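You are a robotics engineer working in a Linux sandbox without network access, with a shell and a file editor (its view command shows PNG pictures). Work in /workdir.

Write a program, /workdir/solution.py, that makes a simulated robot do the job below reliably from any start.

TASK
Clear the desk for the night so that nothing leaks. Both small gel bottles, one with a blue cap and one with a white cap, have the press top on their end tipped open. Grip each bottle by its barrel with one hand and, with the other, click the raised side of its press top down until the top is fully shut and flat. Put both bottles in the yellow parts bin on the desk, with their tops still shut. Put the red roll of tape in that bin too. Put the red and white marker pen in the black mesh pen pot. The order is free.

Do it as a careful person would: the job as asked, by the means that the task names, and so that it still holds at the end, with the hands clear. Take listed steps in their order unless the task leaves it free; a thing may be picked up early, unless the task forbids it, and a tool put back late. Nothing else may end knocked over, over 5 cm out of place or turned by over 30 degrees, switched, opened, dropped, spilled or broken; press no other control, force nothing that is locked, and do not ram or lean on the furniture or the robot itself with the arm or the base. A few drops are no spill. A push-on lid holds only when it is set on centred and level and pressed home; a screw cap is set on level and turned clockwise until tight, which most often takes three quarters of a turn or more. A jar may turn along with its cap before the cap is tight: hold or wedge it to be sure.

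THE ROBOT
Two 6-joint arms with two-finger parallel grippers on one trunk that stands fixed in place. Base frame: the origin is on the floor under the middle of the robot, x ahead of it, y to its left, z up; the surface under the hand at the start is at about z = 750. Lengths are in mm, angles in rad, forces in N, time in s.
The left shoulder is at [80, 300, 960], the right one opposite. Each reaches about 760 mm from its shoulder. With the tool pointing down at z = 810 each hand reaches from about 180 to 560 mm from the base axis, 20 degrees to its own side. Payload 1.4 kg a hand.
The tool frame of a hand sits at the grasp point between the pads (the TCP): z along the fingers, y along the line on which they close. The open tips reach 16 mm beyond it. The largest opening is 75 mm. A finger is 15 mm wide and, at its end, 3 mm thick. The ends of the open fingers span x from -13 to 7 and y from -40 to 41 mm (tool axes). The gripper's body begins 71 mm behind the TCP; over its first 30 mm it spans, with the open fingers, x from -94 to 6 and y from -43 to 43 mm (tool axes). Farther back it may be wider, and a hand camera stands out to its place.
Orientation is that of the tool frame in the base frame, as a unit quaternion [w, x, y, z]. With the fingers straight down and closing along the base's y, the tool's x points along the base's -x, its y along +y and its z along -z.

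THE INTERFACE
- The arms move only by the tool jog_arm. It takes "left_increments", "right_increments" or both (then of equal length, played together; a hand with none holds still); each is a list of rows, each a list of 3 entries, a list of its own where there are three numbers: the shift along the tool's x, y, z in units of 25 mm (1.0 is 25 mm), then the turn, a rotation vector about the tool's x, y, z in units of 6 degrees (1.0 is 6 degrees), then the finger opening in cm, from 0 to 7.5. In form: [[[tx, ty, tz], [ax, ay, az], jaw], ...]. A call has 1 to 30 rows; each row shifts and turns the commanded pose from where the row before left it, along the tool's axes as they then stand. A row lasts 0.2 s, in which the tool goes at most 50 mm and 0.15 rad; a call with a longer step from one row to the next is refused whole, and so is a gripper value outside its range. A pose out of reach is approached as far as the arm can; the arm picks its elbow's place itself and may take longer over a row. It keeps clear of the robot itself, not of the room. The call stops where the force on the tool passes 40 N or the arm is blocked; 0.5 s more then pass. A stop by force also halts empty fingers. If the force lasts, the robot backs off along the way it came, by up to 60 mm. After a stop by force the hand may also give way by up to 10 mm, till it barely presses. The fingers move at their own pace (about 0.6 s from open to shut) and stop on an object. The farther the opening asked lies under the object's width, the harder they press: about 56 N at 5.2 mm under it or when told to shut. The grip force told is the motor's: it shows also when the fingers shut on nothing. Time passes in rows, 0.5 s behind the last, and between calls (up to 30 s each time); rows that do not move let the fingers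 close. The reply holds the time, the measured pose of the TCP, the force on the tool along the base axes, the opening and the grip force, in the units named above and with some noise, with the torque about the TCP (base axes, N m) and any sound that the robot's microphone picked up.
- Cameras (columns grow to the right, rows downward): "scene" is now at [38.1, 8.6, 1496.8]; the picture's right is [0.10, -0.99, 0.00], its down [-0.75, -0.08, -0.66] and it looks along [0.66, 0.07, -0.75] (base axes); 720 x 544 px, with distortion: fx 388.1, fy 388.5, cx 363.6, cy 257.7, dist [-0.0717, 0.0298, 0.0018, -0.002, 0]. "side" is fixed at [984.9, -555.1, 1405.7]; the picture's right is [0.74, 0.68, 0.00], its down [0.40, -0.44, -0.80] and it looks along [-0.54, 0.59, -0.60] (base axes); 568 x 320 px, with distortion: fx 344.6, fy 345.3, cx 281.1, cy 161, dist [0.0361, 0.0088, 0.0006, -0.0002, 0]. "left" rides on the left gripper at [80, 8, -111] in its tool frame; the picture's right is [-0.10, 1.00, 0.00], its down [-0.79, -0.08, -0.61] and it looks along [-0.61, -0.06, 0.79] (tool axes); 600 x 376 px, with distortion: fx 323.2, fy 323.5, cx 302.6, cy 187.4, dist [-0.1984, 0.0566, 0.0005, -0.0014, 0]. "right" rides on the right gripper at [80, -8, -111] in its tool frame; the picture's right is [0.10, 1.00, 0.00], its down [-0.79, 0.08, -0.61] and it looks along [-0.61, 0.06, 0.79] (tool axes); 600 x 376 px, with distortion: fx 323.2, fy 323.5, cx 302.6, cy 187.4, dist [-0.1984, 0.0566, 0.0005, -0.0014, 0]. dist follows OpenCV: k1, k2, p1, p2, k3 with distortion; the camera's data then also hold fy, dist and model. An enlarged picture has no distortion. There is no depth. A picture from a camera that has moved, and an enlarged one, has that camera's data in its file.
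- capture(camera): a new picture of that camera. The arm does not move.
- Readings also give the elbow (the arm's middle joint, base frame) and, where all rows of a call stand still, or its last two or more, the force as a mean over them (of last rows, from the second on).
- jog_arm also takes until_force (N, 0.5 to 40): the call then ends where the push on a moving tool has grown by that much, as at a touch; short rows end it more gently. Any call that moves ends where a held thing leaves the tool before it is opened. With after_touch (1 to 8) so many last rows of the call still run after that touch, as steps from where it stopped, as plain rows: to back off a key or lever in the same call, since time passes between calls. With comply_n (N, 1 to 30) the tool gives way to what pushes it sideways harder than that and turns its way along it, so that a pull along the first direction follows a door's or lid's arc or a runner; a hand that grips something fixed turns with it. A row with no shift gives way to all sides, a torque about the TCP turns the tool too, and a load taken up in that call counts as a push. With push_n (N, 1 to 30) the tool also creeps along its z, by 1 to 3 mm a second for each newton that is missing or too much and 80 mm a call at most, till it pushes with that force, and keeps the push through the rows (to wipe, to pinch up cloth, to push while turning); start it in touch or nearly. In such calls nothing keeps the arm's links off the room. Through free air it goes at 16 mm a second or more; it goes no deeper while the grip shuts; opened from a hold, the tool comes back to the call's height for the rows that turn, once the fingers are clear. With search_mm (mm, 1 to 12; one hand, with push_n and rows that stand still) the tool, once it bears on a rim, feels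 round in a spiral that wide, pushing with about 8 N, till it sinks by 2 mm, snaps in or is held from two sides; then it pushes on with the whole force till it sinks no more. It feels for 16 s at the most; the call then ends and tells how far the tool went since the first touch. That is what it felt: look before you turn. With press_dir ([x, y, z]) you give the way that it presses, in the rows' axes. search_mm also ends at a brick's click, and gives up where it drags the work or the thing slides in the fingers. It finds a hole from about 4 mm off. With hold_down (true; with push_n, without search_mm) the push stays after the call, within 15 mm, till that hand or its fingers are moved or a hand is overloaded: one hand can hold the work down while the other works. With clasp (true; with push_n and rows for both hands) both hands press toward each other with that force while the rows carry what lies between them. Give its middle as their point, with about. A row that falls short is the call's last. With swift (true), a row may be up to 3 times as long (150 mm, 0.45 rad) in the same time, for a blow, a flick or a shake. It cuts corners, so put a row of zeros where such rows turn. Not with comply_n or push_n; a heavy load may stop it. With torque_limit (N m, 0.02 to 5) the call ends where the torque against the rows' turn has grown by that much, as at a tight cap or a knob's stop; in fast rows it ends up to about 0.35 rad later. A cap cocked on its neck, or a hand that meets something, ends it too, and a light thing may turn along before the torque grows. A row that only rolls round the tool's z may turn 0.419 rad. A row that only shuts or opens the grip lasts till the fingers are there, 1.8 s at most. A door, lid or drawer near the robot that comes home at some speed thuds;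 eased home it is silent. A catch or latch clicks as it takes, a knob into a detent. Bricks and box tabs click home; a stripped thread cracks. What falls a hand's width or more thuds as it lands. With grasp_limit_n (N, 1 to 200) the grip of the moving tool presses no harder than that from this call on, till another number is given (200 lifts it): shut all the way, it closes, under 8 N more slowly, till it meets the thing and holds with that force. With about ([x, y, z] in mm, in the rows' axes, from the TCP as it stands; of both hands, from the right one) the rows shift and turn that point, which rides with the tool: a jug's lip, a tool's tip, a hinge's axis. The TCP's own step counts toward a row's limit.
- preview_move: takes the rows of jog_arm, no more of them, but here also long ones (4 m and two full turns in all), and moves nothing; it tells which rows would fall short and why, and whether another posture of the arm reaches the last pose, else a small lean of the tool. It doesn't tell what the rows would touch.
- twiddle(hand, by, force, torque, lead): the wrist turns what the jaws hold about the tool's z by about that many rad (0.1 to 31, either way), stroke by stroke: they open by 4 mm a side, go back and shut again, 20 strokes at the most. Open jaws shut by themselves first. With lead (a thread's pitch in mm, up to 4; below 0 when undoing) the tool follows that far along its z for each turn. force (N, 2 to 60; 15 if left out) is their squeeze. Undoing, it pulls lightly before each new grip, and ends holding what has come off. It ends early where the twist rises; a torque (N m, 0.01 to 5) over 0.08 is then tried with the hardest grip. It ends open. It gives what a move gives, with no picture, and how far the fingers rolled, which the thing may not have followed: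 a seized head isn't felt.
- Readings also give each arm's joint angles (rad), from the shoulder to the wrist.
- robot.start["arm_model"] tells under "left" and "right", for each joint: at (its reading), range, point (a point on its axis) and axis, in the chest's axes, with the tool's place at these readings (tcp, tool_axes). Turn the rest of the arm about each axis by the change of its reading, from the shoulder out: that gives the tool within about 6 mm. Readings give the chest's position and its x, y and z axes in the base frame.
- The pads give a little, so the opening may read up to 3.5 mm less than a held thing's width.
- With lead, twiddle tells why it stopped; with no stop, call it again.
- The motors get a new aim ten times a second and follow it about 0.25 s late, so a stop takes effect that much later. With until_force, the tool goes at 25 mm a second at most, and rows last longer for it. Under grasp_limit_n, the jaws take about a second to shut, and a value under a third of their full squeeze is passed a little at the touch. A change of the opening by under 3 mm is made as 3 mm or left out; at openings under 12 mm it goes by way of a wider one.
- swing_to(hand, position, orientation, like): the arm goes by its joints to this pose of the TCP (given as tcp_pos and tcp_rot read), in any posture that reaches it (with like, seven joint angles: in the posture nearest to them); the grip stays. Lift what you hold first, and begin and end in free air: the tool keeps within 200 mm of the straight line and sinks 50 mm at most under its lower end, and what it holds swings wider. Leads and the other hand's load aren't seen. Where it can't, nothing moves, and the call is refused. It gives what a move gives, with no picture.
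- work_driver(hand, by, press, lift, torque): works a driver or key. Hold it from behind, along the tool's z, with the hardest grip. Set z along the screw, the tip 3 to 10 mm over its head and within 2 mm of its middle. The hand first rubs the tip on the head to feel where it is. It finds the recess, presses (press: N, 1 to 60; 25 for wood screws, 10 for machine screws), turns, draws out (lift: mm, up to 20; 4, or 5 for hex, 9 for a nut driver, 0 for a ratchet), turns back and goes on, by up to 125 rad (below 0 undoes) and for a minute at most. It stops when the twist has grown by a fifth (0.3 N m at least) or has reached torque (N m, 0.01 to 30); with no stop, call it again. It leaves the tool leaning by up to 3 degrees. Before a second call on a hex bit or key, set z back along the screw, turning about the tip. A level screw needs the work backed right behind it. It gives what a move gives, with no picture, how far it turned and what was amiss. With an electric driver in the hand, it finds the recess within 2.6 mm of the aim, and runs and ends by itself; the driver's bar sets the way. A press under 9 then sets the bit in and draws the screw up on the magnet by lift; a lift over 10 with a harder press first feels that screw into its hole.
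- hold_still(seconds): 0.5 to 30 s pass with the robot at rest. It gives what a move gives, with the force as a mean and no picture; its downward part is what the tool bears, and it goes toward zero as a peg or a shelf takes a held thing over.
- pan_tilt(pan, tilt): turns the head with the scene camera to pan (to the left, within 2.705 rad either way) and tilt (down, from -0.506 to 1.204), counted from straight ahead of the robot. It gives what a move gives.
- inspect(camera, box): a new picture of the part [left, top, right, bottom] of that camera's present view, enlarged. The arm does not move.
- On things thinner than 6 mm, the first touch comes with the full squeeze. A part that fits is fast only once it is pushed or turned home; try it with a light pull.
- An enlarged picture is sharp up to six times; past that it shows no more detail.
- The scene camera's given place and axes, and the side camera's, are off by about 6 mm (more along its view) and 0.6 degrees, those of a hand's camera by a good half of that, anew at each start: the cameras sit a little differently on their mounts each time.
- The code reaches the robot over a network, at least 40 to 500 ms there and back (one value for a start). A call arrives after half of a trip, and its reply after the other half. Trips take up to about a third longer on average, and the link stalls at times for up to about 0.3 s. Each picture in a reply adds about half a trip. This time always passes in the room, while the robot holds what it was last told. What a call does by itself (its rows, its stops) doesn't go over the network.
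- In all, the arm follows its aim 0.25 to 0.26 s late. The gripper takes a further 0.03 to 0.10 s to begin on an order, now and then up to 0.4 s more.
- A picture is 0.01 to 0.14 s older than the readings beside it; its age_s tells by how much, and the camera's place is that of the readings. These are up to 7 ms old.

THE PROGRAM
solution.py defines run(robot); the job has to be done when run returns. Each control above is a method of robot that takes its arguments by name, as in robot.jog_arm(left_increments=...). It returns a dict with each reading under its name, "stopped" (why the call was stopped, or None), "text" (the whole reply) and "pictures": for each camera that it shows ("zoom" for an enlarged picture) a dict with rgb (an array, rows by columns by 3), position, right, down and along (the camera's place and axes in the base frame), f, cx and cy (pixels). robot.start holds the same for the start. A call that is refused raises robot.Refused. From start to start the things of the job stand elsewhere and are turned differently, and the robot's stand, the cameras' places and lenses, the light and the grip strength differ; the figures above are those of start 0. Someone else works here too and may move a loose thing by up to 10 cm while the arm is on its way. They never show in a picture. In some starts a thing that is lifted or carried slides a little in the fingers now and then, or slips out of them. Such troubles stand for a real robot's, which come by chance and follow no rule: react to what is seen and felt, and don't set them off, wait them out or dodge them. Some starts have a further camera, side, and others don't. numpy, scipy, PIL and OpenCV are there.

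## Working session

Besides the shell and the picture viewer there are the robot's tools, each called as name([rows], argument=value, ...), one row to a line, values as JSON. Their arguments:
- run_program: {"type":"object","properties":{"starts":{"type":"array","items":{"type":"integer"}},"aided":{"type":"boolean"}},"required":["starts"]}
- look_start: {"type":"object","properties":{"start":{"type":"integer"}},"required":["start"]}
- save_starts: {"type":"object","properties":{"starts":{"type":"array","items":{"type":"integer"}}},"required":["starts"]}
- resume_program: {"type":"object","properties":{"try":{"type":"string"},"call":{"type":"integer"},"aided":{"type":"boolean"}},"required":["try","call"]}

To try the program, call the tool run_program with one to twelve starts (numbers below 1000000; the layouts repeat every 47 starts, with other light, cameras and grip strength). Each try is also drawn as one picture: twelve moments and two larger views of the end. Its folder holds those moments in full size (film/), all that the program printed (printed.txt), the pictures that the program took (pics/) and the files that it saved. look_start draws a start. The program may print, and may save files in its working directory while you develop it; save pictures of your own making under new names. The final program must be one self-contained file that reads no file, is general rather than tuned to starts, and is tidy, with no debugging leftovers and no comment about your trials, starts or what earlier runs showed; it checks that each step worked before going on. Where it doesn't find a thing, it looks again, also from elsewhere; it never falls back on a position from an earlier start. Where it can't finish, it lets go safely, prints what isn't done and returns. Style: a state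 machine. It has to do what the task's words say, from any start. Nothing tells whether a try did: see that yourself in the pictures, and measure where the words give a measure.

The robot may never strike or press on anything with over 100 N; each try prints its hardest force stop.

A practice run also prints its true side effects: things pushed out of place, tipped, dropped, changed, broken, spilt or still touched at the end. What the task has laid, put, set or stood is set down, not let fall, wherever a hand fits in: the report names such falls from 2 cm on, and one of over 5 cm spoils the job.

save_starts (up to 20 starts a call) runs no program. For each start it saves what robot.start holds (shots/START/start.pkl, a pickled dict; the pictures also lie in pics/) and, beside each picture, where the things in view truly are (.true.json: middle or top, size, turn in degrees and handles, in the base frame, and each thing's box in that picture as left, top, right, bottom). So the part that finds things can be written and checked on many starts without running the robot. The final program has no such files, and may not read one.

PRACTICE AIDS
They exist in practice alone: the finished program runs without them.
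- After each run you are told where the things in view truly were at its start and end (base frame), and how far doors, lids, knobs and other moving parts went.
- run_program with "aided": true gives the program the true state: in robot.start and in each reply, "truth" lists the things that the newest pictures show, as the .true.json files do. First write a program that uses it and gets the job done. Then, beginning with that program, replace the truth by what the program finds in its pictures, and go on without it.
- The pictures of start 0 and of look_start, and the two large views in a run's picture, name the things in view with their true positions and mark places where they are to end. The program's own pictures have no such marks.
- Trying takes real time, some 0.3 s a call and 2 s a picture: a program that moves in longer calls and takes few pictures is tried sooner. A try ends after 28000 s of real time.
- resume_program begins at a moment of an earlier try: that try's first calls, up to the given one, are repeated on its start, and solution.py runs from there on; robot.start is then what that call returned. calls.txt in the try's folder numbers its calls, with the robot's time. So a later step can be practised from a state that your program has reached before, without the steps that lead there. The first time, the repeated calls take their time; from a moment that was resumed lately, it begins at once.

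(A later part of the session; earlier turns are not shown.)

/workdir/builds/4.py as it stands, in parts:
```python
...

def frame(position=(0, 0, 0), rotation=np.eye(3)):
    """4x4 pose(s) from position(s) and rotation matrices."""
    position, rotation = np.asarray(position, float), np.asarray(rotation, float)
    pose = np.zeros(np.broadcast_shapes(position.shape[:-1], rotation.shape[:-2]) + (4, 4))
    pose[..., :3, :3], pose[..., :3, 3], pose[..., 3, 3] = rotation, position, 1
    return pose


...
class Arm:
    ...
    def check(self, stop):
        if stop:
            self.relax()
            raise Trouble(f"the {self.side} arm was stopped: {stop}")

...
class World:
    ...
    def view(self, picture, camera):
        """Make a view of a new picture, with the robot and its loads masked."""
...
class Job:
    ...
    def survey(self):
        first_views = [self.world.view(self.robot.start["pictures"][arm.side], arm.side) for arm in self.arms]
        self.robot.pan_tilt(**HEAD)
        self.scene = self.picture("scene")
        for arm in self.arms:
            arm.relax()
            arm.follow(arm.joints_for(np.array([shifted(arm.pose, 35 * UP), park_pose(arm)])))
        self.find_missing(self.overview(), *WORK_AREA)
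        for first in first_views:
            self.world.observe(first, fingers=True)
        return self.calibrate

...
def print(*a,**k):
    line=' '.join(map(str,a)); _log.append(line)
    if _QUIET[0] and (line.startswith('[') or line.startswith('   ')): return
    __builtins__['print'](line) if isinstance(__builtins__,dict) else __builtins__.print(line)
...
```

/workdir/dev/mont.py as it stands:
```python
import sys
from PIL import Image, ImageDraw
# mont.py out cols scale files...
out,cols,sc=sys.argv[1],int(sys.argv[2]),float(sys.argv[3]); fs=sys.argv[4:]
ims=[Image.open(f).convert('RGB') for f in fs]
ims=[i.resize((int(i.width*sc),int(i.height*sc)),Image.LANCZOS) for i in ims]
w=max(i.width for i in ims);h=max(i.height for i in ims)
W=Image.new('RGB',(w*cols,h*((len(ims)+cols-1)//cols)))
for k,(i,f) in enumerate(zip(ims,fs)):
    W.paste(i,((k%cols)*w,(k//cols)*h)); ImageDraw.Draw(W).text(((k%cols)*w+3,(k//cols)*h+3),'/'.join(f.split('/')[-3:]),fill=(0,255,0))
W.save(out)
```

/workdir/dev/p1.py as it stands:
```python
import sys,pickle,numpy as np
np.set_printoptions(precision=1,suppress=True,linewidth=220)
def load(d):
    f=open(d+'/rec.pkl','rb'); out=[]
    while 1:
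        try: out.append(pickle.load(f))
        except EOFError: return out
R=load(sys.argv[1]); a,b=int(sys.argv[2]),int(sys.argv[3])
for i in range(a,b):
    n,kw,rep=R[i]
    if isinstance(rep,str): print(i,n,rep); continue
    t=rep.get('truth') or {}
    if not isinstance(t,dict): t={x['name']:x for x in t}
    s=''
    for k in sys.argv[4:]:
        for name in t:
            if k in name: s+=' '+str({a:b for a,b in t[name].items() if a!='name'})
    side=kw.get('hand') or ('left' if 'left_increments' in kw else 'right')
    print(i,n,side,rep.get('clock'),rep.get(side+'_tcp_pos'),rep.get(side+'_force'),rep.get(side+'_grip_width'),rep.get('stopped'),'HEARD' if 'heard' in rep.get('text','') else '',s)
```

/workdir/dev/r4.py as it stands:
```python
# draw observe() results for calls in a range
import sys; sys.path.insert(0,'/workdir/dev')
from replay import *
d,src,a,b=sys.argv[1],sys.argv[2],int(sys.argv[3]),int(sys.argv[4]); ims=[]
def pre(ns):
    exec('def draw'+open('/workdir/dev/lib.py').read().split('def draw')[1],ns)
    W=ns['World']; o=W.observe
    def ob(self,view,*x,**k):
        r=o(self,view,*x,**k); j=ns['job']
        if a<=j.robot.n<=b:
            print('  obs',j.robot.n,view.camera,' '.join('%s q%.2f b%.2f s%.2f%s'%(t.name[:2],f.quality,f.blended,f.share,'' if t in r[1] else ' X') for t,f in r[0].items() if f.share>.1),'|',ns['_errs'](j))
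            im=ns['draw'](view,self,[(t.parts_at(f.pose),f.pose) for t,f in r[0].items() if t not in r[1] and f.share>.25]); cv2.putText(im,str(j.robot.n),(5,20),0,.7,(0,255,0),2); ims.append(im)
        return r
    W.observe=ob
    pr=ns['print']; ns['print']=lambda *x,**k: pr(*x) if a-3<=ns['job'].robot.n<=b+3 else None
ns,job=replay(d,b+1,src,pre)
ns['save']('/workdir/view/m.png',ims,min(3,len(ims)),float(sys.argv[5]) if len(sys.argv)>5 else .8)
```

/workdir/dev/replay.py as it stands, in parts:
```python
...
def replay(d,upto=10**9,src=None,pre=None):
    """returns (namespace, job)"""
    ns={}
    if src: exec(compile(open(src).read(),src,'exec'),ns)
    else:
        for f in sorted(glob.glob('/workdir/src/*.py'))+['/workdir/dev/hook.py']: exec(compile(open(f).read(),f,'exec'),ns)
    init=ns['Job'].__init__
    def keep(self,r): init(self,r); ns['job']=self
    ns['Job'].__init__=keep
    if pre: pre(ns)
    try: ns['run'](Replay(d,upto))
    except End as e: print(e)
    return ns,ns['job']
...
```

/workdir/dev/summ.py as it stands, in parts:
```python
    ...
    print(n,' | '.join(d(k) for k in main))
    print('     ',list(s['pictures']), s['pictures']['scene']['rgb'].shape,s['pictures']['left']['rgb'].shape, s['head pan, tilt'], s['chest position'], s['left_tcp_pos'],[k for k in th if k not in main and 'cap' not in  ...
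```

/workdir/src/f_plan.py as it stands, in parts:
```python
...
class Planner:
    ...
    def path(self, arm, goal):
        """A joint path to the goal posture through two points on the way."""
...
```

```bash
cd /workdir && python3 - <<'E'
import sys; sys.path.insert(0,'dev')
import pickle,numpy as np
def load(d):
    f=open(d+'/rec.pkl','rb'); out=[]
    while 1:
        try: out.append(pickle.load(f))
        except EOFError: return out
for d,rs in (('runs/021_start6',[(160,176),(484,492),(640,650)]),('runs/021_start4',[(160,167),(316,341)])):
  R=load(d)
  for a,b in rs:
    for i in range(a,b):
        n,kw,rep=R[i]; t={x['name']:x for x in rep.get('truth',[])}
        side=kw.get('hand') or ('left' if 'left_increments' in kw else 'right')
        print(i,n,side,rep.get(side+'_tcp_pos'),rep.get(side+'_force'),'HEARD' if 'heard' in rep.get('text','') else '',[(k[:2],t[k]['now']) for k in t if 'press top' in k],[(t[k]['centre'],t[k]['tilt'],t[k]['yaw']) for k in t if k.endswith('gel bottle')])
    print()
E
```

```text
160 swing_to right [481.5, 165.6, 874.1] [0.7, 0.8, -2.3]  [('bl', 20.0), ('wh', 20.0)] [([706.0, -83.0, 794.0], 0, -97.0), ([480.0, 178.0, 794.0], 0, -59.0)]
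161 swing_to right [483.2, 166.6, 876.7] [0.7, 0.5, -2.7]  [('bl', 20.0), ('wh', 20.0)] [([706.0, -83.0, 794.0], 0, -97.0), ([480.0, 178.0, 794.0], 0, -59.0)]
162 swing_to right [483.6, 167.5, 871.9] [-0.5, -1.8, 2.1]  [('bl', 20.0), ('wh', 20.0)] [([706.0, -83.0, 794.0], 0, -97.0), ([480.0, 178.0, 794.0], 0, -59.0)]
163 swing_to right [484.1, 165.2, 866.3] [-1.5, -1.0, 1.5]  [('bl', 20.0), ('wh', 20.0)] [([706.0, -83.0, 794.0], 0, -97.0), ([480.0, 178.0, 794.0], 0, -59.0)]
164 swing_to right [483.3, 164.7, 867.0] [-5.5, -2.8, -1.6]  [('bl', 20.0), ('wh', 20.0)] [([706.0, -83.0, 794.0], 0, -97.0), ([480.0, 178.0, 794.0], 0, -59.0)]
165 swing_to right [485.5, 166.0, 871.7] [3.2, 2.7, -2.0]  [('bl', 20.0), ('wh', 20.0)] [([706.0, -83.0, 794.0], 0, -97.0), ([480.0, 178.0, 794.0], 0, -59.0)]
166 swing_to right [485.6, 166.1, 865.4] [-6.2, -4.9, 3.2]  [('bl', 20.0), ('wh', 20.0)] [([706.0, -83.0, 794.0], 0, -97.0), ([480.0, 178.0, 794.0], 0, -59.0)]
167 swing_to right [484.5, 165.3, 859.7] [-11.8, -8.1, 0.2]  [('bl', 20.0), ('wh', 20.0)] [([706.0, -83.0, 794.0], 0, -97.0), ([480.0, 178.0, 794.0], 0, -59.0)]
168 jog_arm right [483.5, 164.5, 857.7] [-4.3, -2.7, 3.8]  [('bl', 20.0), ('wh', 20.0)] [([706.0, -83.0, 794.0], 0, -97.0), ([480.0, 178.0, 794.0], 0, -59.0)]
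169 jog_arm right [483.2, 164.9, 856.4] [-6.4, -4.0, 4.0]  [('bl', 20.0), ('wh', 20.0)] [([706.0, -83.0, 794.0], 0, -97.0), ([480.0, 178.0, 794.0], 0, -59.0)]
170 jog_arm right [482.1, 165.4, 855.5] [-1.0, 0.0, 6.7]  [('bl', 20.0), ('wh', 20.0)] [([706.0, -83.0, 794.0], 0, -97.0), ([480.0, 178.0, 794.0], 0, -59.0)]
171 jog_arm right [482.0, 164.8, 854.3] [-0.7, -1.4, 8.4]  [('bl', 20.0), ('wh', 20.0)] [([706.0, -83.0, 794.0], 0, -97.0), ([480.0, 178.0, 794.0], 0, -59.0)]
172 jog_arm right [481.8, 165.2, 853.6] [-3.8, -2.3, 11.3]  [('bl', 20.0), ('wh', 20.0)] [([706.0, -83.0, 794.0], 0, -97.0), ([480.0, 178.0, 794.0], 0, -59.0)]
173 jog_arm right [482.1, 170.0, 861.1] [1.9, 1.6, 0.4]  [('bl', 20.0), ('wh', 20.0)] [([706.0, -83.0, 794.0], 0, -97.0), ([481.0, 179.0, 795.0], 1, -59.0)]
174 swing_to right [481.9, 169.9, 861.3] [5.9, 3.1, -0.4]  [('bl', 20.0), ('wh', 20.0)] [([706.0, -83.0, 794.0], 0, -97.0), ([481.0, 179.0, 795.0], 1, -59.0)]
175 swing_to right [483.0, 168.4, 860.8] [-4.6, -2.9, 1.5]  [('bl', 20.0), ('wh', 20.0)] [([706.0, -83.0, 794.0], 0, -97.0), ([481.0, 179.0, 795.0], 1, -59.0)]

484 swing_to right [485.0, 159.7, 880.3] [-6.8, -3.8, 0.6]  [('bl', 20.0), ('wh', 16.0)] [([706.0, -83.0, 794.0], 0, -97.0), ([481.0, 171.0, 795.0], 0, -90.0)]
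485 swing_to right [484.0, 160.6, 870.1] [-1.3, -0.9, 1.1]  [('bl', 20.0), ('wh', 16.0)] [([706.0, -83.0, 794.0], 0, -97.0), ([481.0, 171.0, 795.0], 0, -90.0)]
486 swing_to right [483.6, 160.3, 864.4] [-5.1, -2.0, 1.6]  [('bl', 20.0), ('wh', 16.1)] [([706.0, -83.0, 794.0], 0, -97.0), ([481.0, 171.0, 795.0], 0, -90.0)]
487 jog_arm right [483.0, 161.0, 861.9] [-3.0, -1.6, 3.7]  [('bl', 20.0), ('wh', 16.1)] [([706.0, -83.0, 794.0], 0, -97.0), ([481.0, 171.0, 795.0], 0, -90.0)]
488 jog_arm right [477.9, 161.2, 858.7] [0.5, 0.0, 4.4] HEARD [('bl', 20.0), ('wh', 20.0)] [([706.0, -83.0, 794.0], 0, -97.0), ([481.0, 171.0, 795.0], 0, -89.0)]
489 jog_arm right [480.4, 162.0, 861.3] [-11.0, -6.2, 0.6]  [('bl', 20.0), ('wh', 20.0)] [([706.0, -83.0, 794.0], 0, -97.0), ([481.0, 171.0, 795.0], 0, -89.0)]
490 swing_to right [479.9, 161.3, 876.7] [7.8, 3.7, -2.2]  [('bl', 20.0), ('wh', 20.0)] [([706.0, -83.0, 794.0], 0, -97.0), ([481.0, 171.0, 795.0], 0, -89.0)]
491 swing_to right [479.4, 160.8, 900.4] [6.5, 4.2, -2.8]  [('bl', 20.0), ('wh', 20.0)] [([706.0, -83.0, 794.0], 0, -97.0), ([481.0, 171.0, 795.0], 0, -89.0)]

640 swing_to right [497.0, 177.0, 870.1] [-7.4, -5.3, 1.5]  [('bl', 15.6), ('wh', 20.0)] [([495.0, 183.0, 795.0], 0, -85.0), ([687.0, 268.0, 798.0], 0, 24.0)]
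641 swing_to right [500.6, 177.9, 877.6] [6.8, 4.0, -2.4]  [('bl', 15.6), ('wh', 20.0)] [([495.0, 183.0, 795.0], 0, -86.0), ([687.0, 268.0, 798.0], 0, 24.0)]
642 swing_to right [500.0, 177.0, 875.1] [-1.3, 0.1, -0.7]  [('bl', 15.7), ('wh', 20.0)] [([495.0, 183.0, 795.0], 0, -86.0), ([687.0, 268.0, 798.0], 0, 24.0)]
643 swing_to right [497.9, 178.1, 866.7] [-1.9, -1.4, 2.9]  [('bl', 15.7), ('wh', 20.0)] [([495.0, 183.0, 795.0], 0, -86.0), ([687.0, 268.0, 798.0], 0, 24.0)]
644 swing_to right [498.1, 176.6, 864.2] [-2.3, -2.0, 1.4]  [('bl', 15.7), ('wh', 20.0)] [([495.0, 183.0, 795.0], 0, -86.0), ([687.0, 268.0, 798.0], 0, 24.0)]
645 jog_arm right [496.8, 176.6, 861.0] [-1.8, -1.2, 4.2]  [('bl', 15.7), ('wh', 20.0)] [([495.0, 184.0, 795.0], 0, -86.0), ([687.0, 268.0, 798.0], 0, 24.0)]
646 jog_arm right [494.7, 176.7, 859.6] [-1.1, -2.0, 6.2]  [('bl', 15.8), ('wh', 20.0)] [([495.0, 184.0, 795.0], 0, -86.0), ([687.0, 268.0, 798.0], 0, 24.0)]
647 jog_arm right [488.2, 176.7, 855.5] [-3.8, -2.2, 7.9] HEARD [('bl', 20.0), ('wh', 20.0)] [([495.0, 184.0, 794.0], 0, -85.0), ([687.0, 268.0, 798.0], 0, 24.0)]
648 jog_arm right [489.3, 177.6, 858.5] [-7.0, -3.8, 0.9]  [('bl', 20.0), ('wh', 20.0)] [([495.0, 184.0, 795.0], 0, -85.0), ([687.0, 268.0, 798.0], 0, 24.0)]
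649 swing_to right [492.5, 175.6, 869.9] [7.5, 5.4, -3.9]  [('bl', 20.0), ('wh', 20.0)] [([495.0, 184.0, 795.0], 0, -85.0), ([687.0, 268.0, 798.0], 0, 24.0)]

160 swing_to left [404.9, 167.6, 879.8] [1.6, 0.6, 2.4]  [('bl', 20.0), ('wh', 20.0)] [([700.0, -68.0, 794.0], 0, -42.0), ([401.0, 155.0, 795.0], 0, -55.0)]
161 swing_to left [404.0, 167.2, 872.7] [0.3, -0.2, 1.4]  [('bl', 20.0), ('wh', 20.0)] [([700.0, -68.0, 794.0], 0, -42.0), ([401.0, 155.0, 795.0], 0, -55.0)]
162 jog_arm left [403.6, 167.6, 871.3] [-2.1, -0.6, 2.9]  [('bl', 20.0), ('wh', 19.6)] [([700.0, -68.0, 794.0], 0, -42.0), ([401.0, 155.0, 795.0], 0, -56.0)]
163 jog_arm left [403.6, 167.2, 870.5] [-1.4, -0.6, 5.6]  [('bl', 20.0), ('wh', 18.3)] [([700.0, -68.0, 794.0], 0, -42.0), ([401.0, 155.0, 795.0], 0, -56.0)]
164 jog_arm left [404.5, 168.6, 867.4] [-0.6, -0.5, 4.8] HEARD [('bl', 20.0), ('wh', -0.0)] [([700.0, -68.0, 794.0], 0, -42.0), ([401.0, 155.0, 794.0], 0, -56.0)]
165 jog_arm left [402.9, 166.9, 870.1] [3.2, -0.4, -0.4]  [('bl', 20.0), ('wh', 0.0)] [([700.0, -68.0, 794.0], 0, -42.0), ([401.0, 155.0, 795.0], 0, -56.0)]
166 swing_to left [402.2, 166.4, 890.9] [0.4, 1.1, -3.8]  [('bl', 20.0), ('wh', 0.0)] [([700.0, -68.0, 794.0], 0, -42.0), ([401.0, 155.0, 795.0], 0, -56.0)]

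316 swing_to right [383.8, 173.9, 887.2] [-5.5, -4.2, 2.1]  [('bl', 20.0), ('wh', 0.0)] [([381.0, 185.0, 794.0], 0, -83.0), ([676.0, 302.0, 798.0], 0, 26.0)]
317 swing_to right [383.9, 174.2, 878.3] [-5.3, -4.1, 1.6]  [('bl', 20.0), ('wh', 0.0)] [([381.0, 185.0, 794.0], 0, -83.0), ([676.0, 302.0, 798.0], 0, 26.0)]
318 swing_to right [383.5, 175.1, 872.9] [3.0, 2.1, 2.4]  [('bl', 20.0), ('wh', 0.0)] [([381.0, 185.0, 794.0], 0, -83.0), ([676.0, 302.0, 798.0], 0, 26.0)]
319 jog_arm right [379.6, 175.0, 869.3] [-4.5, -3.6, 2.3]  [('bl', 19.4), ('wh', 0.0)] [([381.0, 185.0, 794.0], 0, -83.0), ([676.0, 302.0, 798.0], 0, 26.0)]
320 jog_arm right [379.2, 174.8, 868.7] [-0.3, -0.5, 6.3]  [('bl', 19.5), ('wh', 0.0)] [([381.0, 185.0, 794.0], 0, -83.0), ([676.0, 302.0, 798.0], 0, 26.0)]
321 jog_arm right [376.7, 174.6, 866.5] [-6.7, -5.2, 7.9]  [('bl', 19.8), ('wh', 0.0)] [([381.0, 185.0, 794.0], 0, -83.0), ([676.0, 302.0, 798.0], 0, 26.0)]
322 jog_arm right [374.8, 174.4, 864.7] [-6.7, -5.4, 9.6]  [('bl', 20.0), ('wh', 0.0)] [([381.0, 185.0, 794.0], 0, -83.0), ([676.0, 302.0, 798.0], 0, 26.0)]
323 jog_arm right [370.1, 173.8, 861.3] [-5.5, -2.2, 10.6]  [('bl', 20.0), ('wh', 0.0)] [([381.0, 185.0, 794.0], 0, -82.0), ([676.0, 302.0, 798.0], 0, 26.0)]
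324 jog_arm right [369.9, 173.6, 860.0] [-3.9, -3.3, 13.0]  [('bl', 20.0), ('wh', 0.0)] [([381.0, 185.0, 794.0], 0, -82.0), ([676.0, 302.0, 798.0], 0, 26.0)]
325 jog_arm right [369.4, 173.5, 859.1] [1.2, -0.3, 16.5]  [('bl', 20.0), ('wh', 0.0)] [([381.0, 185.0, 794.0], 0, -82.0), ([676.0, 302.0, 798.0], 0, 26.0)]
326 jog_arm right [370.4, 174.7, 865.8] [0.1, 0.8, -0.7]  [('bl', 20.0), ('wh', 0.0)] [([381.0, 185.0, 795.0], 1, -82.0), ([676.0, 302.0, 798.0], 0, 26.0)]
327 swing_to right [383.6, 173.9, 891.9] [5.7, 4.3, -1.6]  [('bl', 20.0), ('wh', 0.0)] [([381.0, 185.0, 795.0], 1, -82.0), ([676.0, 302.0, 798.0], 0, 26.0)]
328 inspect right None None  [('bl', 20.0), ('wh', 0.0)] [([381.0, 185.0, 795.0], 1, -82.0), ([676.0, 302.0, 798.0], 0, 26.0)]
329 swing_to right [386.4, 175.6, 888.8] [-5.8, -3.4, 2.9]  [('bl', 20.0), ('wh', 0.0)] [([381.0, 185.0, 795.0], 1, -82.0), ([676.0, 302.0, 798.0], 0, 26.0)]
330 swing_to right [386.4, 175.1, 885.4] [-1.2, -0.5, 0.8]  [('bl', 20.0), ('wh', 0.0)] [([381.0, 185.0, 795.0], 1, -82.0), ([676.0, 302.0, 798.0], 0, 26.0)]
331 swing_to right [386.2, 173.0, 873.3] [-2.5, -1.2, 1.0]  [('bl', 20.0), ('wh', 0.0)] [([381.0, 185.0, 795.0], 1, -82.0), ([676.0, 302.0, 798.0], 0, 26.0)]
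332 swing_to right [386.5, 173.6, 875.3] [5.2, 4.5, -0.8]  [('bl', 20.0), ('wh', 0.0)] [([381.0, 185.0, 795.0], 1, -82.0), ([676.0, 302.0, 798.0], 0, 26.0)]
333 swing_to right [386.5, 173.6, 875.2] [0.2, 0.5, -2.1]  [('bl', 20.0), ('wh', 0.0)] [([381.0, 185.0, 795.0], 1, -82.0), ([676.0, 302.0, 798.0], 0, 26.0)]
334 swing_to right [387.5, 174.4, 880.3] [5.6, 4.3, -1.9]  [('bl', 20.0), ('wh', 0.0)] [([381.0, 185.0, 795.0], 1, -82.0), ([676.0, 302.0, 798.0], 0, 26.0)]
335 swing_to right [387.4, 174.7, 874.4] [-0.3, -0.2, 2.0]  [('bl', 20.0), ('wh', 0.0)] [([381.0, 184.0, 795.0], 1, -82.0), ([676.0, 302.0, 798.0], 0, 26.0)]
336 swing_to right [387.3, 174.4, 873.1] [-6.7, -3.3, -0.9]  [('bl', 19.6), ('wh', 0.0)] [([381.0, 184.0, 795.0], 1, -82.0), ([676.0, 302.0, 798.0], 0, 26.0)]
337 jog_arm right [387.6, 174.3, 871.7] [-2.3, -1.5, 3.7]  [('bl', 19.2), ('wh', 0.0)] [([381.0, 184.0, 795.0], 1, -82.0), ([676.0, 302.0, 798.0], 0, 26.0)]
338 jog_arm right [387.7, 174.5, 868.5] [-1.6, -0.6, 4.0] HEARD [('bl', -0.0), ('wh', 0.0)] [([381.0, 184.0, 795.0], 0, -82.0), ([676.0, 302.0, 798.0], 0, 26.0)]
339 jog_arm right [387.2, 174.0, 870.2] [0.9, 1.5, -0.3]  [('bl', -0.0), ('wh', 0.0)] [([381.0, 184.0, 795.0], 0, -82.0), ([676.0, 302.0, 798.0], 0, 26.0)]
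340 swing_to right [385.7, 174.0, 889.1] [-1.7, -0.9, -4.1]  [('bl', -0.0), ('wh', 0.0)] [([381.0, 184.0, 795.0], 0, -82.0), ([676.0, 302.0, 798.0], 0, 26.0)]
```

```bash
cd /workdir
OMP_NUM_THREADS=1 python3 dev/r4.py runs/021_start7 builds/4.py 8 33 0.6 | cut -c1-250
```

```text
  obs 9 left wh q0.80 b0.08 s1.00 ta q1.00 b0.00 s0.26 po q0.91 b0.03 s0.81 | bl:12,-3/-79(0.00) wh:10,2/-7(0.24) ta:9,2 ma:12,0/1 po:1,1 bi:-8,2/-1
  obs 9 right ma q0.90 b0.00 s0.89 | bl:9,-3/-79(0.00) wh:8,1/-7(0.24) ta:7,2 ma:9,0/0 po:0,1 bi:-10,1/-2
[0-9 t11 cpu10] survey bl:9,-3/-79(0.00) wh:8,1/-7(0.24) ta:7,2 ma:9,0/0 po:0,1 bi:-10,1/-2
  obs 12 left wh q0.96 b0.04 s0.42 ta q1.00 b0.00 s1.00 bi q0.98 b0.00 s0.43 | bl:5,-7/-79(0.00) wh:3,-1/-7(0.48) ta:2,-0 ma:4,-3/0 po:-3,-1 bi:-9,-2/-1
  obs 16 left bl q0.91 b0.00 s1.00 wh q0.95 b0.00 s1.00 ta q1.00 b0.00 s0.69 ma q0.92 b0.00 s0.52 | bl:6,-9/11(0.12) wh:4,-1/-7(0.71) ta:1,-1 ma:4,-4/0 po:-3,0 bi:-7,-3/-1
  obs 21 right wh q0.65 b0.14 s1.00 ta q1.00 b0.00 s0.52 ma q0.90 b0.00 s1.00 po q0.87 b0.02 s0.70 bi q1.00 b0.00 s0.13 X | bl:-3,-10/11(0.12) wh:-1,-2/-7(0.90) ta:-3,0 ma:-2,-2/0 po:-2,-1 bi:-11,-6/-2
  obs 24 right wh q0.75 b0.14 s1.00 ma q0.89 b0.00 s1.00 bi q1.00 b0.00 s0.34 | bl:-3,-10/11(0.12) wh:-1,-3/-7(1.13) ta:-3,0 ma:-2,-2/-0 po:-1,-1 bi:-9,-5/-2
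[9-26 t64 cpu3] calibrate bl:-3,-10/11(0.12) wh:-1,-3/-7(1.13) ta:-3,0 ma:-2,-2/-0 po:-1,-1 bi:-9,-5/-2
  obs 27 scene bl q0.13 b0.10 s1.00 X wh q0.35 b0.13 s1.00 X ta q0.34 b0.00 s1.00 X ma q0.42 b0.01 s1.00 X po q0.90 b0.02 s1.00 X bi q0.85 b0.00 s0.98 | bl:-3,-10/11(0.12) wh:-1,-3/-7(1.13) ta:-3,0 ma:-2,-2/-0 po:-1,-1 bi:-11,-5/-2
  obs 28 scene bl q0.26 b0.19 s1.00 X ma q0.13 b0.22 s0.57 X | bl:-3,-10/11(0.12) wh:-1,-3/-7(1.13) ta:-3,0 ma:-2,-2/-0 po:-1,-1 bi:-11,-5/-2
  obs 29 scene wh q0.34 b0.45 s1.00 ta q0.16 b0.05 s0.63 X ma q0.03 b0.24 s1.00 X po q0.88 b0.00 s0.24 X bi q1.00 b0.00 s0.63 | bl:-3,-11/11(0.12) wh:-2,-3/-7(1.47) ta:-3,0 ma:-2,-2/-0 po:-1,-0 bi:-12,-5/-2
  obs 30 scene ta q0.39 b0.00 s1.00 X ma q0.00 b0.30 s1.00 X po q0.97 b0.00 s0.34 | bl:-3,-11/11(0.12) wh:-1,-3/-7(1.47) ta:-3,0 ma:-2,-2/-0 po:-2,1 bi:-12,-6/-2
  obs 31 scene bl q0.00 b0.60 s0.27 X wh q0.50 b0.36 s0.53 ta q0.38 b0.00 s1.00 X ma q0.07 b0.28 s1.00 X | bl:-3,-11/11(0.12) wh:-2,-3/-7(1.73) ta:-3,0 ma:-2,-2/-0 po:-2,1 bi:-11,-6/-2
  obs 32 scene ta q0.46 b0.00 s0.27 X po q0.89 b0.01 s1.00 bi q0.97 b0.00 s0.30 | bl:-3,-11/11(0.12) wh:-2,-3/-7(1.73) ta:-3,0 ma:-2,-2/-0 po:-3,1 bi:-13,-7/-3
  obs 33 scene bl q0.25 b0.19 s1.00 X ma q0.00 b0.26 s0.64 X | bl:-3,-11/11(0.12) wh:-2,-3/-7(1.73) ta:-3,0 ma:-2,-2/-0 po:-3,1 bi:-13,-7/-3
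[26-35 t64 cpu8] review bl:-23,-6/-79(0.00) wh:-2,-4/-7(1.73) ta:-16,2 ma:-2,-2/-0 po:-4,1 bi:-12,-7/-3
calls 35 pictures 15 clock 63.6
end at 35
```

View /workdir/view/m.png

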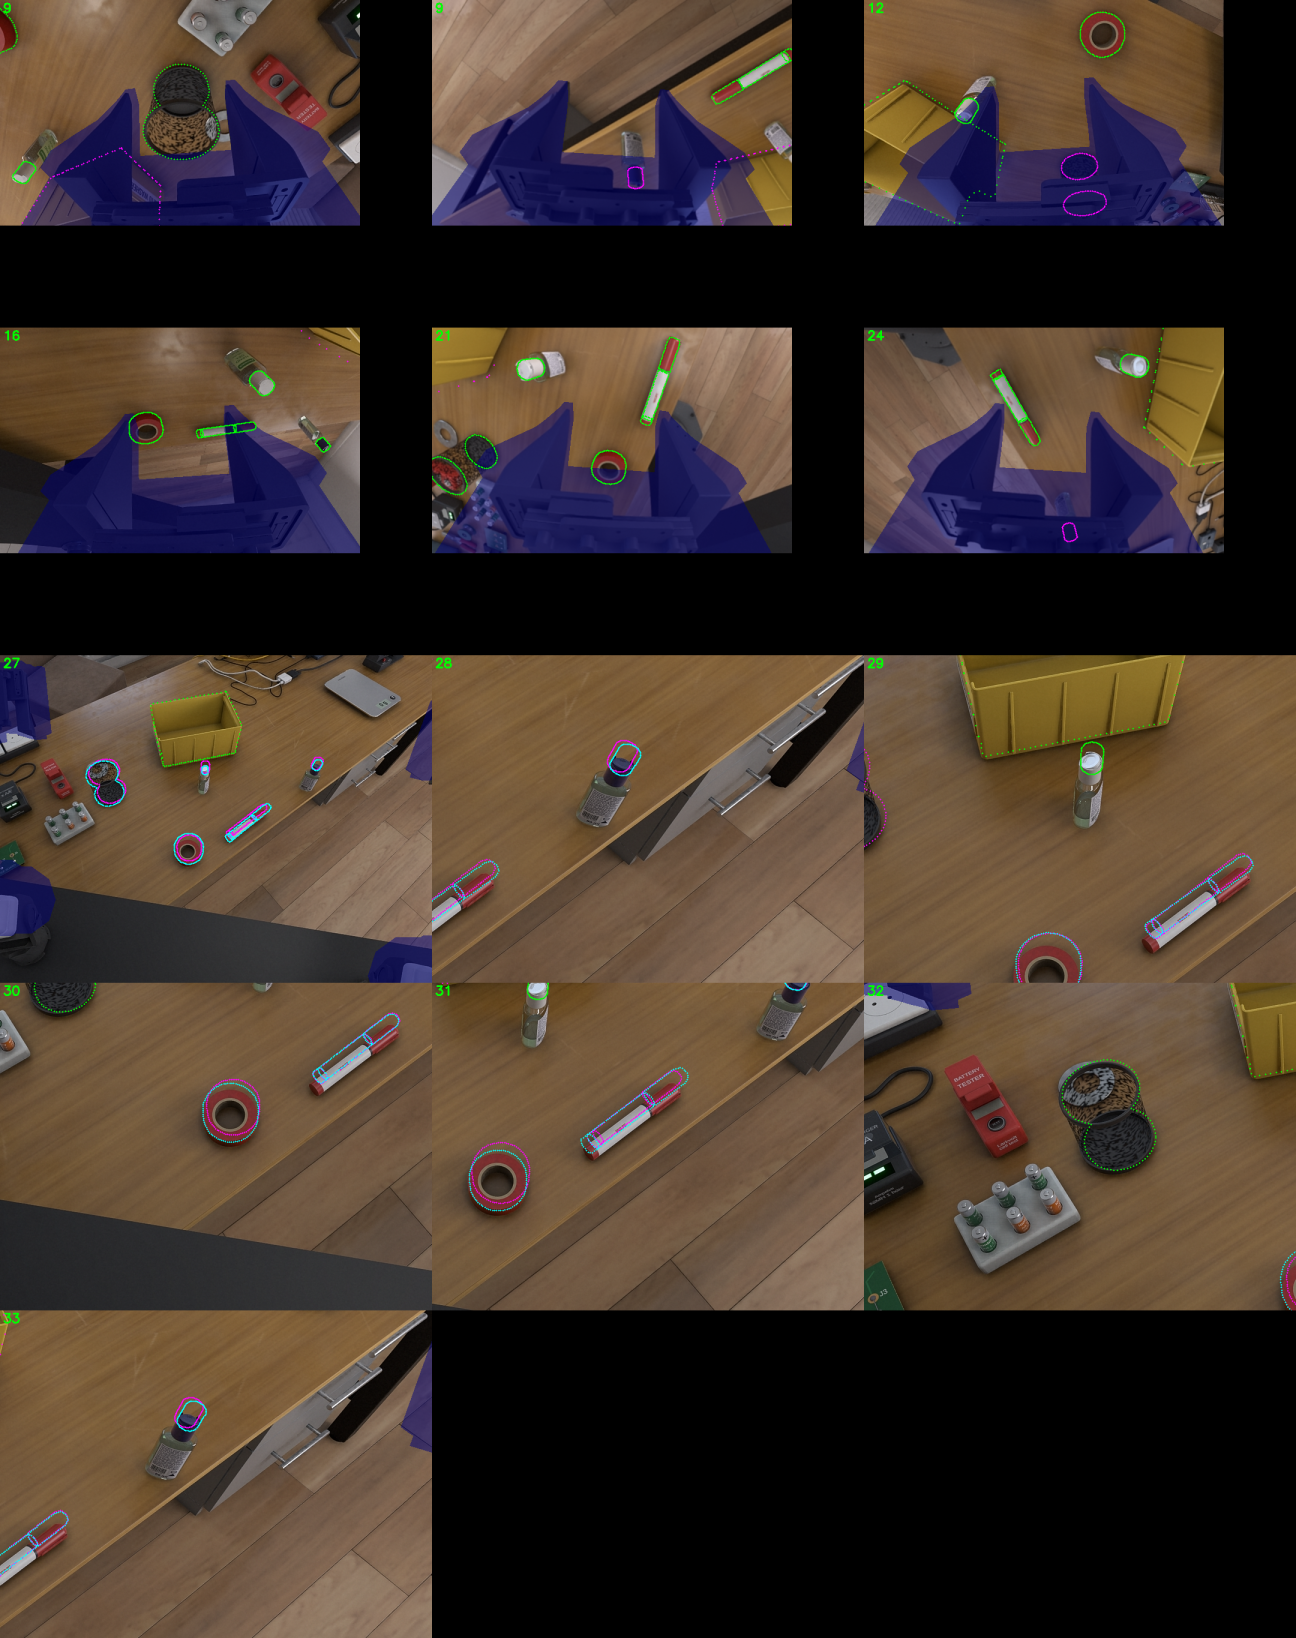

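```bash
cd /workdir && cat > dev/t9.py <<'E'
import sys; sys.path.insert(0,'/workdir/dev')
from replay import *
d=sys.argv[1]
L=load(d)
np.set_printoptions(precision=4,suppress=True,linewidth=200)
ims=[]
for i,(n,kw,rep) in enumerate(L[:30]):
    if isinstance(rep,dict):
        if n in('pan_tilt',) or i==0: print(i,n,kw,rep.get('head pan, tilt'))
        for k,p in (rep.get('pictures') or {}).items():
            if kw.get('camera')=='scene' or k=='scene': print(i,k,p['position'],p['along'],p['right'],p['f'],p['cx'],p['cy'],kw.get('box')); ims.append(p['rgb'])
a,b=[cv2.cvtColor(i,cv2.COLOR_RGB2GRAY).astype(np.float32) for i in ims[2:4]]
print(cv2.phaseCorrelate(a,b))
def pre(ns):
    W=ns['World']; c=W.correct
    def cor(self,view,x,C):
        c(self,view,x,C); print(ns['job'].robot.n,view.camera,self.errors[30:36]*[1,1,1,1e3,1e3,1e3],np.sqrt(np.diag(self.covariance))[30:36]*[1,1,1,1e3,1e3,1e3])
    W.correct=cor
replay(d,27,'builds/4.py',pre)
E
OMP_NUM_THREADS=1 python3 dev/t9.py runs/021_start7 | cut -c1-250
```

```text
0 start {} [-0.042, 0.869]
0 scene [  34.9   -3.4 1497.9] [ 0.6452 -0.0273 -0.7635] [-0.0423 -0.9991  0.    ] 358.9 363.6 257.7 None
1 pan_tilt {'pan': 0.15, 'tilt': 0.95} [0.15, 0.948]
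2 scene [  29.3   11.5 1491.7] [ 0.5768  0.0877 -0.8121] [ 0.1503 -0.9886  0.    ] 358.9 363.6 257.7 None
9 zoom [  29.3   11.5 1491.7] [ 0.5768  0.0877 -0.8121] [ 0.1503 -0.9886  0.    ] 515.3 311.6 212.0 [153, 117, 635, 481]
27 zoom [  29.3   11.5 1491.7] [ 0.5768  0.0877 -0.8121] [ 0.1503 -0.9886  0.    ] 515.3 311.6 212.0 [153, 117, 635, 481]
28 zoom [  29.3   11.5 1491.7] [ 0.5768  0.0877 -0.8121] [ 0.1503 -0.9886  0.    ] 1303.6 -231.3 249.2 [427, 193, 616, 336]
29 zoom [  29.3   11.5 1491.7] [ 0.5768  0.0877 -0.8121] [ 0.1503 -0.9886  0.    ] 1334.4 301.0 236.6 [283, 195, 475, 340]
((-0.025808942352966824, -0.007353837238895267), 0.8624572219120131)
9 scene [ 0.1  0.   0.5 -6.1 -6.1  4.9] [ 4.9  4.9  7.8 11.9 10.2 11.3]
9 scene [ -0.   -0.9   0.2 -16.8  -3.2   2.7] [ 4.9  4.8  7.7  9.9  9.2 10.8]
9 scene [ -0.   -0.9   0.1 -16.9  -3.8   3.2] [ 4.8  4.8  7.7  9.6  9.  10.8]
9 scene [ -0.   -1.   -0.  -17.2  -4.    3.4] [ 4.8  4.8  7.6  9.3  8.7 10.8]
9 scene [ -0.   -0.9  -0.1 -17.5  -3.8   3.3] [ 4.8  4.7  7.6  8.9  8.4 10.6]
9 scene [ -0.1  -1.   -0.1 -17.7  -3.1   2.7] [ 4.7  4.7  7.6  8.6  8.2 10.5]
9 left [  2.5   1.4  -5.5 -27.2  -3.8  -0.8] [4.3 4.5 6.3 6.1 5.6 9.5]
9 right [  2.1   1.6  -6.1 -28.5  -2.9   3. ] [4.2 4.5 6.  5.9 5.5 8.6]
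[0-9 t11 cpu13] survey bl:9,-3/-79(0.00) wh:8,1/-7(0.24) ta:7,2 ma:9,0/0 po:0,1 bi:-10,1/-2
12 left [  2.2   5.1 -13.1 -28.7  -1.1   4. ] [4.1 4.4 4.7 5.6 5.3 7.8]
16 left [  2.3   5.6 -16.6 -27.7  -0.8   2.7] [4.  4.4 4.3 5.5 5.2 7.2]
21 right [  1.7   8.  -16.9 -28.6   0.3  15.9] [3.9 4.3 3.6 5.3 4.9 4.6]
24 right [  2.    8.9 -17.5 -27.3   0.1  16.9] [3.9 4.3 3.4 5.3 4.8 4.3]
[9-26 t64 cpu3] calibrate bl:-3,-10/11(0.12) wh:-1,-3/-7(1.13) ta:-3,0 ma:-2,-2/-0 po:-1,-1 bi:-9,-5/-2
27 scene [  2.7   9.6 -18.1 -26.4  -0.6  17.7] [3.8 4.2 3.4 5.1 4.7 4.3]
[26-28 t64 cpu0] review bl:-3,-10/11(0.12) wh:-1,-3/-7(1.13) ta:-3,0 ma:-2,-2/-0 po:-1,-1 bi:-11,-5/-2
calls 28 pictures 8 clock 63.6
end at 28
```

```bash
cd /workdir && python3 dev/p1.py runs/021_start6 700 724 'pen pot' 'parts bin' | sed -e "s/'size[^]]*\]//g" -e "s/'foot_top[^]]*\]//g" -e "s/'handles[^]]*\]\]//g" | cut -c1-260; ls runs/021_start6/pics | grep png | tail -22 | tr '\n' ' '; python3 dev/mont.py view/m.png 2 0.8 runs/021_start6/pics/756_left.png runs/021_start6/pics/775_zoom.png runs/021_start6/film/10_948s.png runs/021_start6/film/11_1088s.png
```

```text
700 inspect right None None None None None   {'centre': [607.0, 349.0, 799.0], , 'yaw': 35.0, 'tilt': 0, } {'centre': [727.0, 201.0, 812.0], , 'yaw': -135.0, 'tilt': 0, , }
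701 inspect right None None None None None   {'centre': [607.0, 349.0, 799.0], , 'yaw': 35.0, 'tilt': 0, } {'centre': [727.0, 201.0, 812.0], , 'yaw': -135.0, 'tilt': 0, , }
702 jog_arm left 986.0 [605.6, 211.2, 926.5] [0.0, 0.9, 3.1] 44.5 None   {'centre': [607.0, 349.0, 799.0], , 'yaw': 35.0, 'tilt': 0, } {'centre': [727.0, 201.0, 812.0], , 'yaw': -135.0, 'tilt': 0, , }
703 swing_to left 986.8 [604.9, 211.1, 922.2] [-2.2, 0.4, 1.7] 44.5 None   {'centre': [607.0, 349.0, 799.0], , 'yaw': 35.0, 'tilt': 0, } {'centre': [727.0, 201.0, 812.0], , 'yaw': -135.0, 'tilt': 0, , }
704 capture right None None None None None   {'centre': [607.0, 349.0, 799.0], , 'yaw': 35.0, 'tilt': 0, } {'centre': [727.0, 201.0, 812.0], , 'yaw': -135.0, 'tilt': 0, , }
705 inspect right None None None None None   {'centre': [607.0, 349.0, 799.0], , 'yaw': 35.0, 'tilt': 0, } {'centre': [727.0, 201.0, 812.0], , 'yaw': -135.0, 'tilt': 0, , }
706 swing_to left 989.1 [604.8, 210.9, 922.2] [-2.5, 1.5, 1.8] 44.5 None   {'centre': [607.0, 349.0, 799.0], , 'yaw': 35.0, 'tilt': 0, } {'centre': [727.0, 201.0, 812.0], , 'yaw': -135.0, 'tilt': 0, , }
707 swing_to left 990.0 [611.1, 205.1, 904.2] [-7.6, 0.9, 2.1] 44.5 None   {'centre': [607.0, 349.0, 799.0], , 'yaw': 35.0, 'tilt': 0, } {'centre': [727.0, 201.0, 812.0], , 'yaw': -135.0, 'tilt': 0, , }
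708 swing_to left 990.8 [613.1, 202.7, 896.5] [-4.6, 1.0, 1.4] 44.5 None   {'centre': [607.0, 349.0, 799.0], , 'yaw': 35.0, 'tilt': 0, } {'centre': [727.0, 201.0, 812.0], , 'yaw': -135.0, 'tilt': 0, , }
709 swing_to left 991.6 [615.8, 201.0, 888.4] [-4.6, 1.6, 2.5] 44.5 None   {'centre': [607.0, 349.0, 799.0], , 'yaw': 35.0, 'tilt': 0, } {'centre': [727.0, 201.0, 812.0], , 'yaw': -135.0, 'tilt': 0, , }
710 swing_to left 992.5 [618.2, 198.0, 879.6] [-4.7, 0.2, 2.6] 44.5 None   {'centre': [607.0, 349.0, 799.0], , 'yaw': 35.0, 'tilt': 0, } {'centre': [727.0, 201.0, 812.0], , 'yaw': -135.0, 'tilt': 0, , }
711 jog_arm left 993.7 [620.0, 196.7, 880.8] [-2.4, 0.3, 1.6] 3.3 None   {'centre': [607.0, 349.0, 799.0], , 'yaw': 35.0, 'tilt': 0, } {'centre': [727.0, 206.0, 813.0], , 'yaw': -131.0, 'tilt': 0, , }
712 jog_arm left 998.3 [713.0, 288.0, 883.0] [-15.6, -4.8, 0.7] 3.3 None   {'centre': [702.0, 419.0, 799.0], , 'yaw': 12.0, 'tilt': 0, } {'centre': [815.0, 265.0, 813.0], , 'yaw': -146.0, 'tilt': 0, , }
713 swing_to left 999.1 [713.3, 288.5, 880.2] [-9.5, -3.5, 0.8] 3.3 None   {'centre': [703.0, 419.0, 799.0], , 'yaw': 12.0, 'tilt': 0, } {'centre': [816.0, 265.0, 813.0], , 'yaw': -146.0, 'tilt': 0, , }
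714 swing_to left 999.9 [714.1, 289.0, 879.7] [-10.4, -4.1, 1.2] 3.3 None   {'centre': [704.0, 420.0, 799.0], , 'yaw': 12.0, 'tilt': 0, } {'centre': [817.0, 266.0, 813.0], , 'yaw': -146.0, 'tilt': 0, , }
715 swing_to left 1000.7 [714.9, 287.8, 880.2] [9.3, 2.2, -0.1] 3.3 None   {'centre': [704.0, 420.0, 799.0], , 'yaw': 12.0, 'tilt': 0, } {'centre': [818.0, 266.0, 813.0], , 'yaw': -146.0, 'tilt': 0, , }
716 jog_arm left 1001.9 [713.7, 287.6, 879.1] [-6.0, -1.7, -0.1] 30.3 None   {'centre': [704.0, 420.0, 799.0], , 'yaw': 12.0, 'tilt': 0, } {'centre': [818.0, 266.0, 812.0], , 'yaw': -146.0, 'tilt': 0, , }
717 swing_to left 1002.8 [708.2, 292.9, 885.7] [5.6, 0.3, -3.1] 30.3 None   {'centre': [704.0, 420.0, 799.0], , 'yaw': 12.0, 'tilt': 0, } {'centre': [818.0, 266.0, 812.0], , 'yaw': -146.0, 'tilt': 0, , }
718 swing_to left 1003.6 [705.0, 297.6, 905.1] [15.2, 3.6, -1.8] 30.3 None   {'centre': [704.0, 420.0, 799.0], , 'yaw': 12.0, 'tilt': 0, } {'centre': [818.0, 266.0, 812.0], , 'yaw': -146.0, 'tilt': 0, , }
719 swing_to left 1004.4 [700.4, 302.2, 916.7] [5.7, 1.2, -1.5] 30.3 None   {'centre': [704.0, 420.0, 799.0], , 'yaw': 12.0, 'tilt': 0, } {'centre': [818.0, 266.0, 812.0], , 'yaw': -146.0, 'tilt': 0, , }
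720 jog_arm left 1008.6 [383.3, 403.9, 1067.2] [2.6, 0.3, 2.3] 30.3 None   {'centre': [704.0, 420.0, 799.0], , 'yaw': 12.0, 'tilt': 0, } {'centre': [818.0, 266.0, 812.0], , 'yaw': -146.0, 'tilt': 0, , }
721 swing_to left 1009.5 [382.5, 403.0, 1066.5] [-1.2, -1.9, -1.7] 30.3 None   {'centre': [704.0, 420.0, 799.0], , 'yaw': 12.0, 'tilt': 0, } {'centre': [818.0, 266.0, 812.0], , 'yaw': -146.0, 'tilt': 0, , }
722 inspect right None None None None None   {'centre': [704.0, 420.0, 799.0], , 'yaw': 12.0, 'tilt': 0, } {'centre': [818.0, 266.0, 812.0], , 'yaw': -146.0, 'tilt': 0, , }
723 inspect right None None None None None   {'centre': [704.0, 420.0, 799.0], , 'yaw': 12.0, 'tilt': 0, } {'centre': [818.0, 266.0, 812.0], , 'yaw': -146.0, 'tilt': 0, , }
711_zoom.png 714_left.png 729_left.png 730_zoom.png 749_left.png 752_zoom.png 753_zoom.png 756_left.png 757_zoom.png 775_zoom.png 776_zoom.png 777_zoom.png 780_left.png 791_left.png 800_left.png 803_zoom.png 807_left.png 821_left.png 822_zoom.png 838_left.png 841_zoom.png 842_zoom.png 
```

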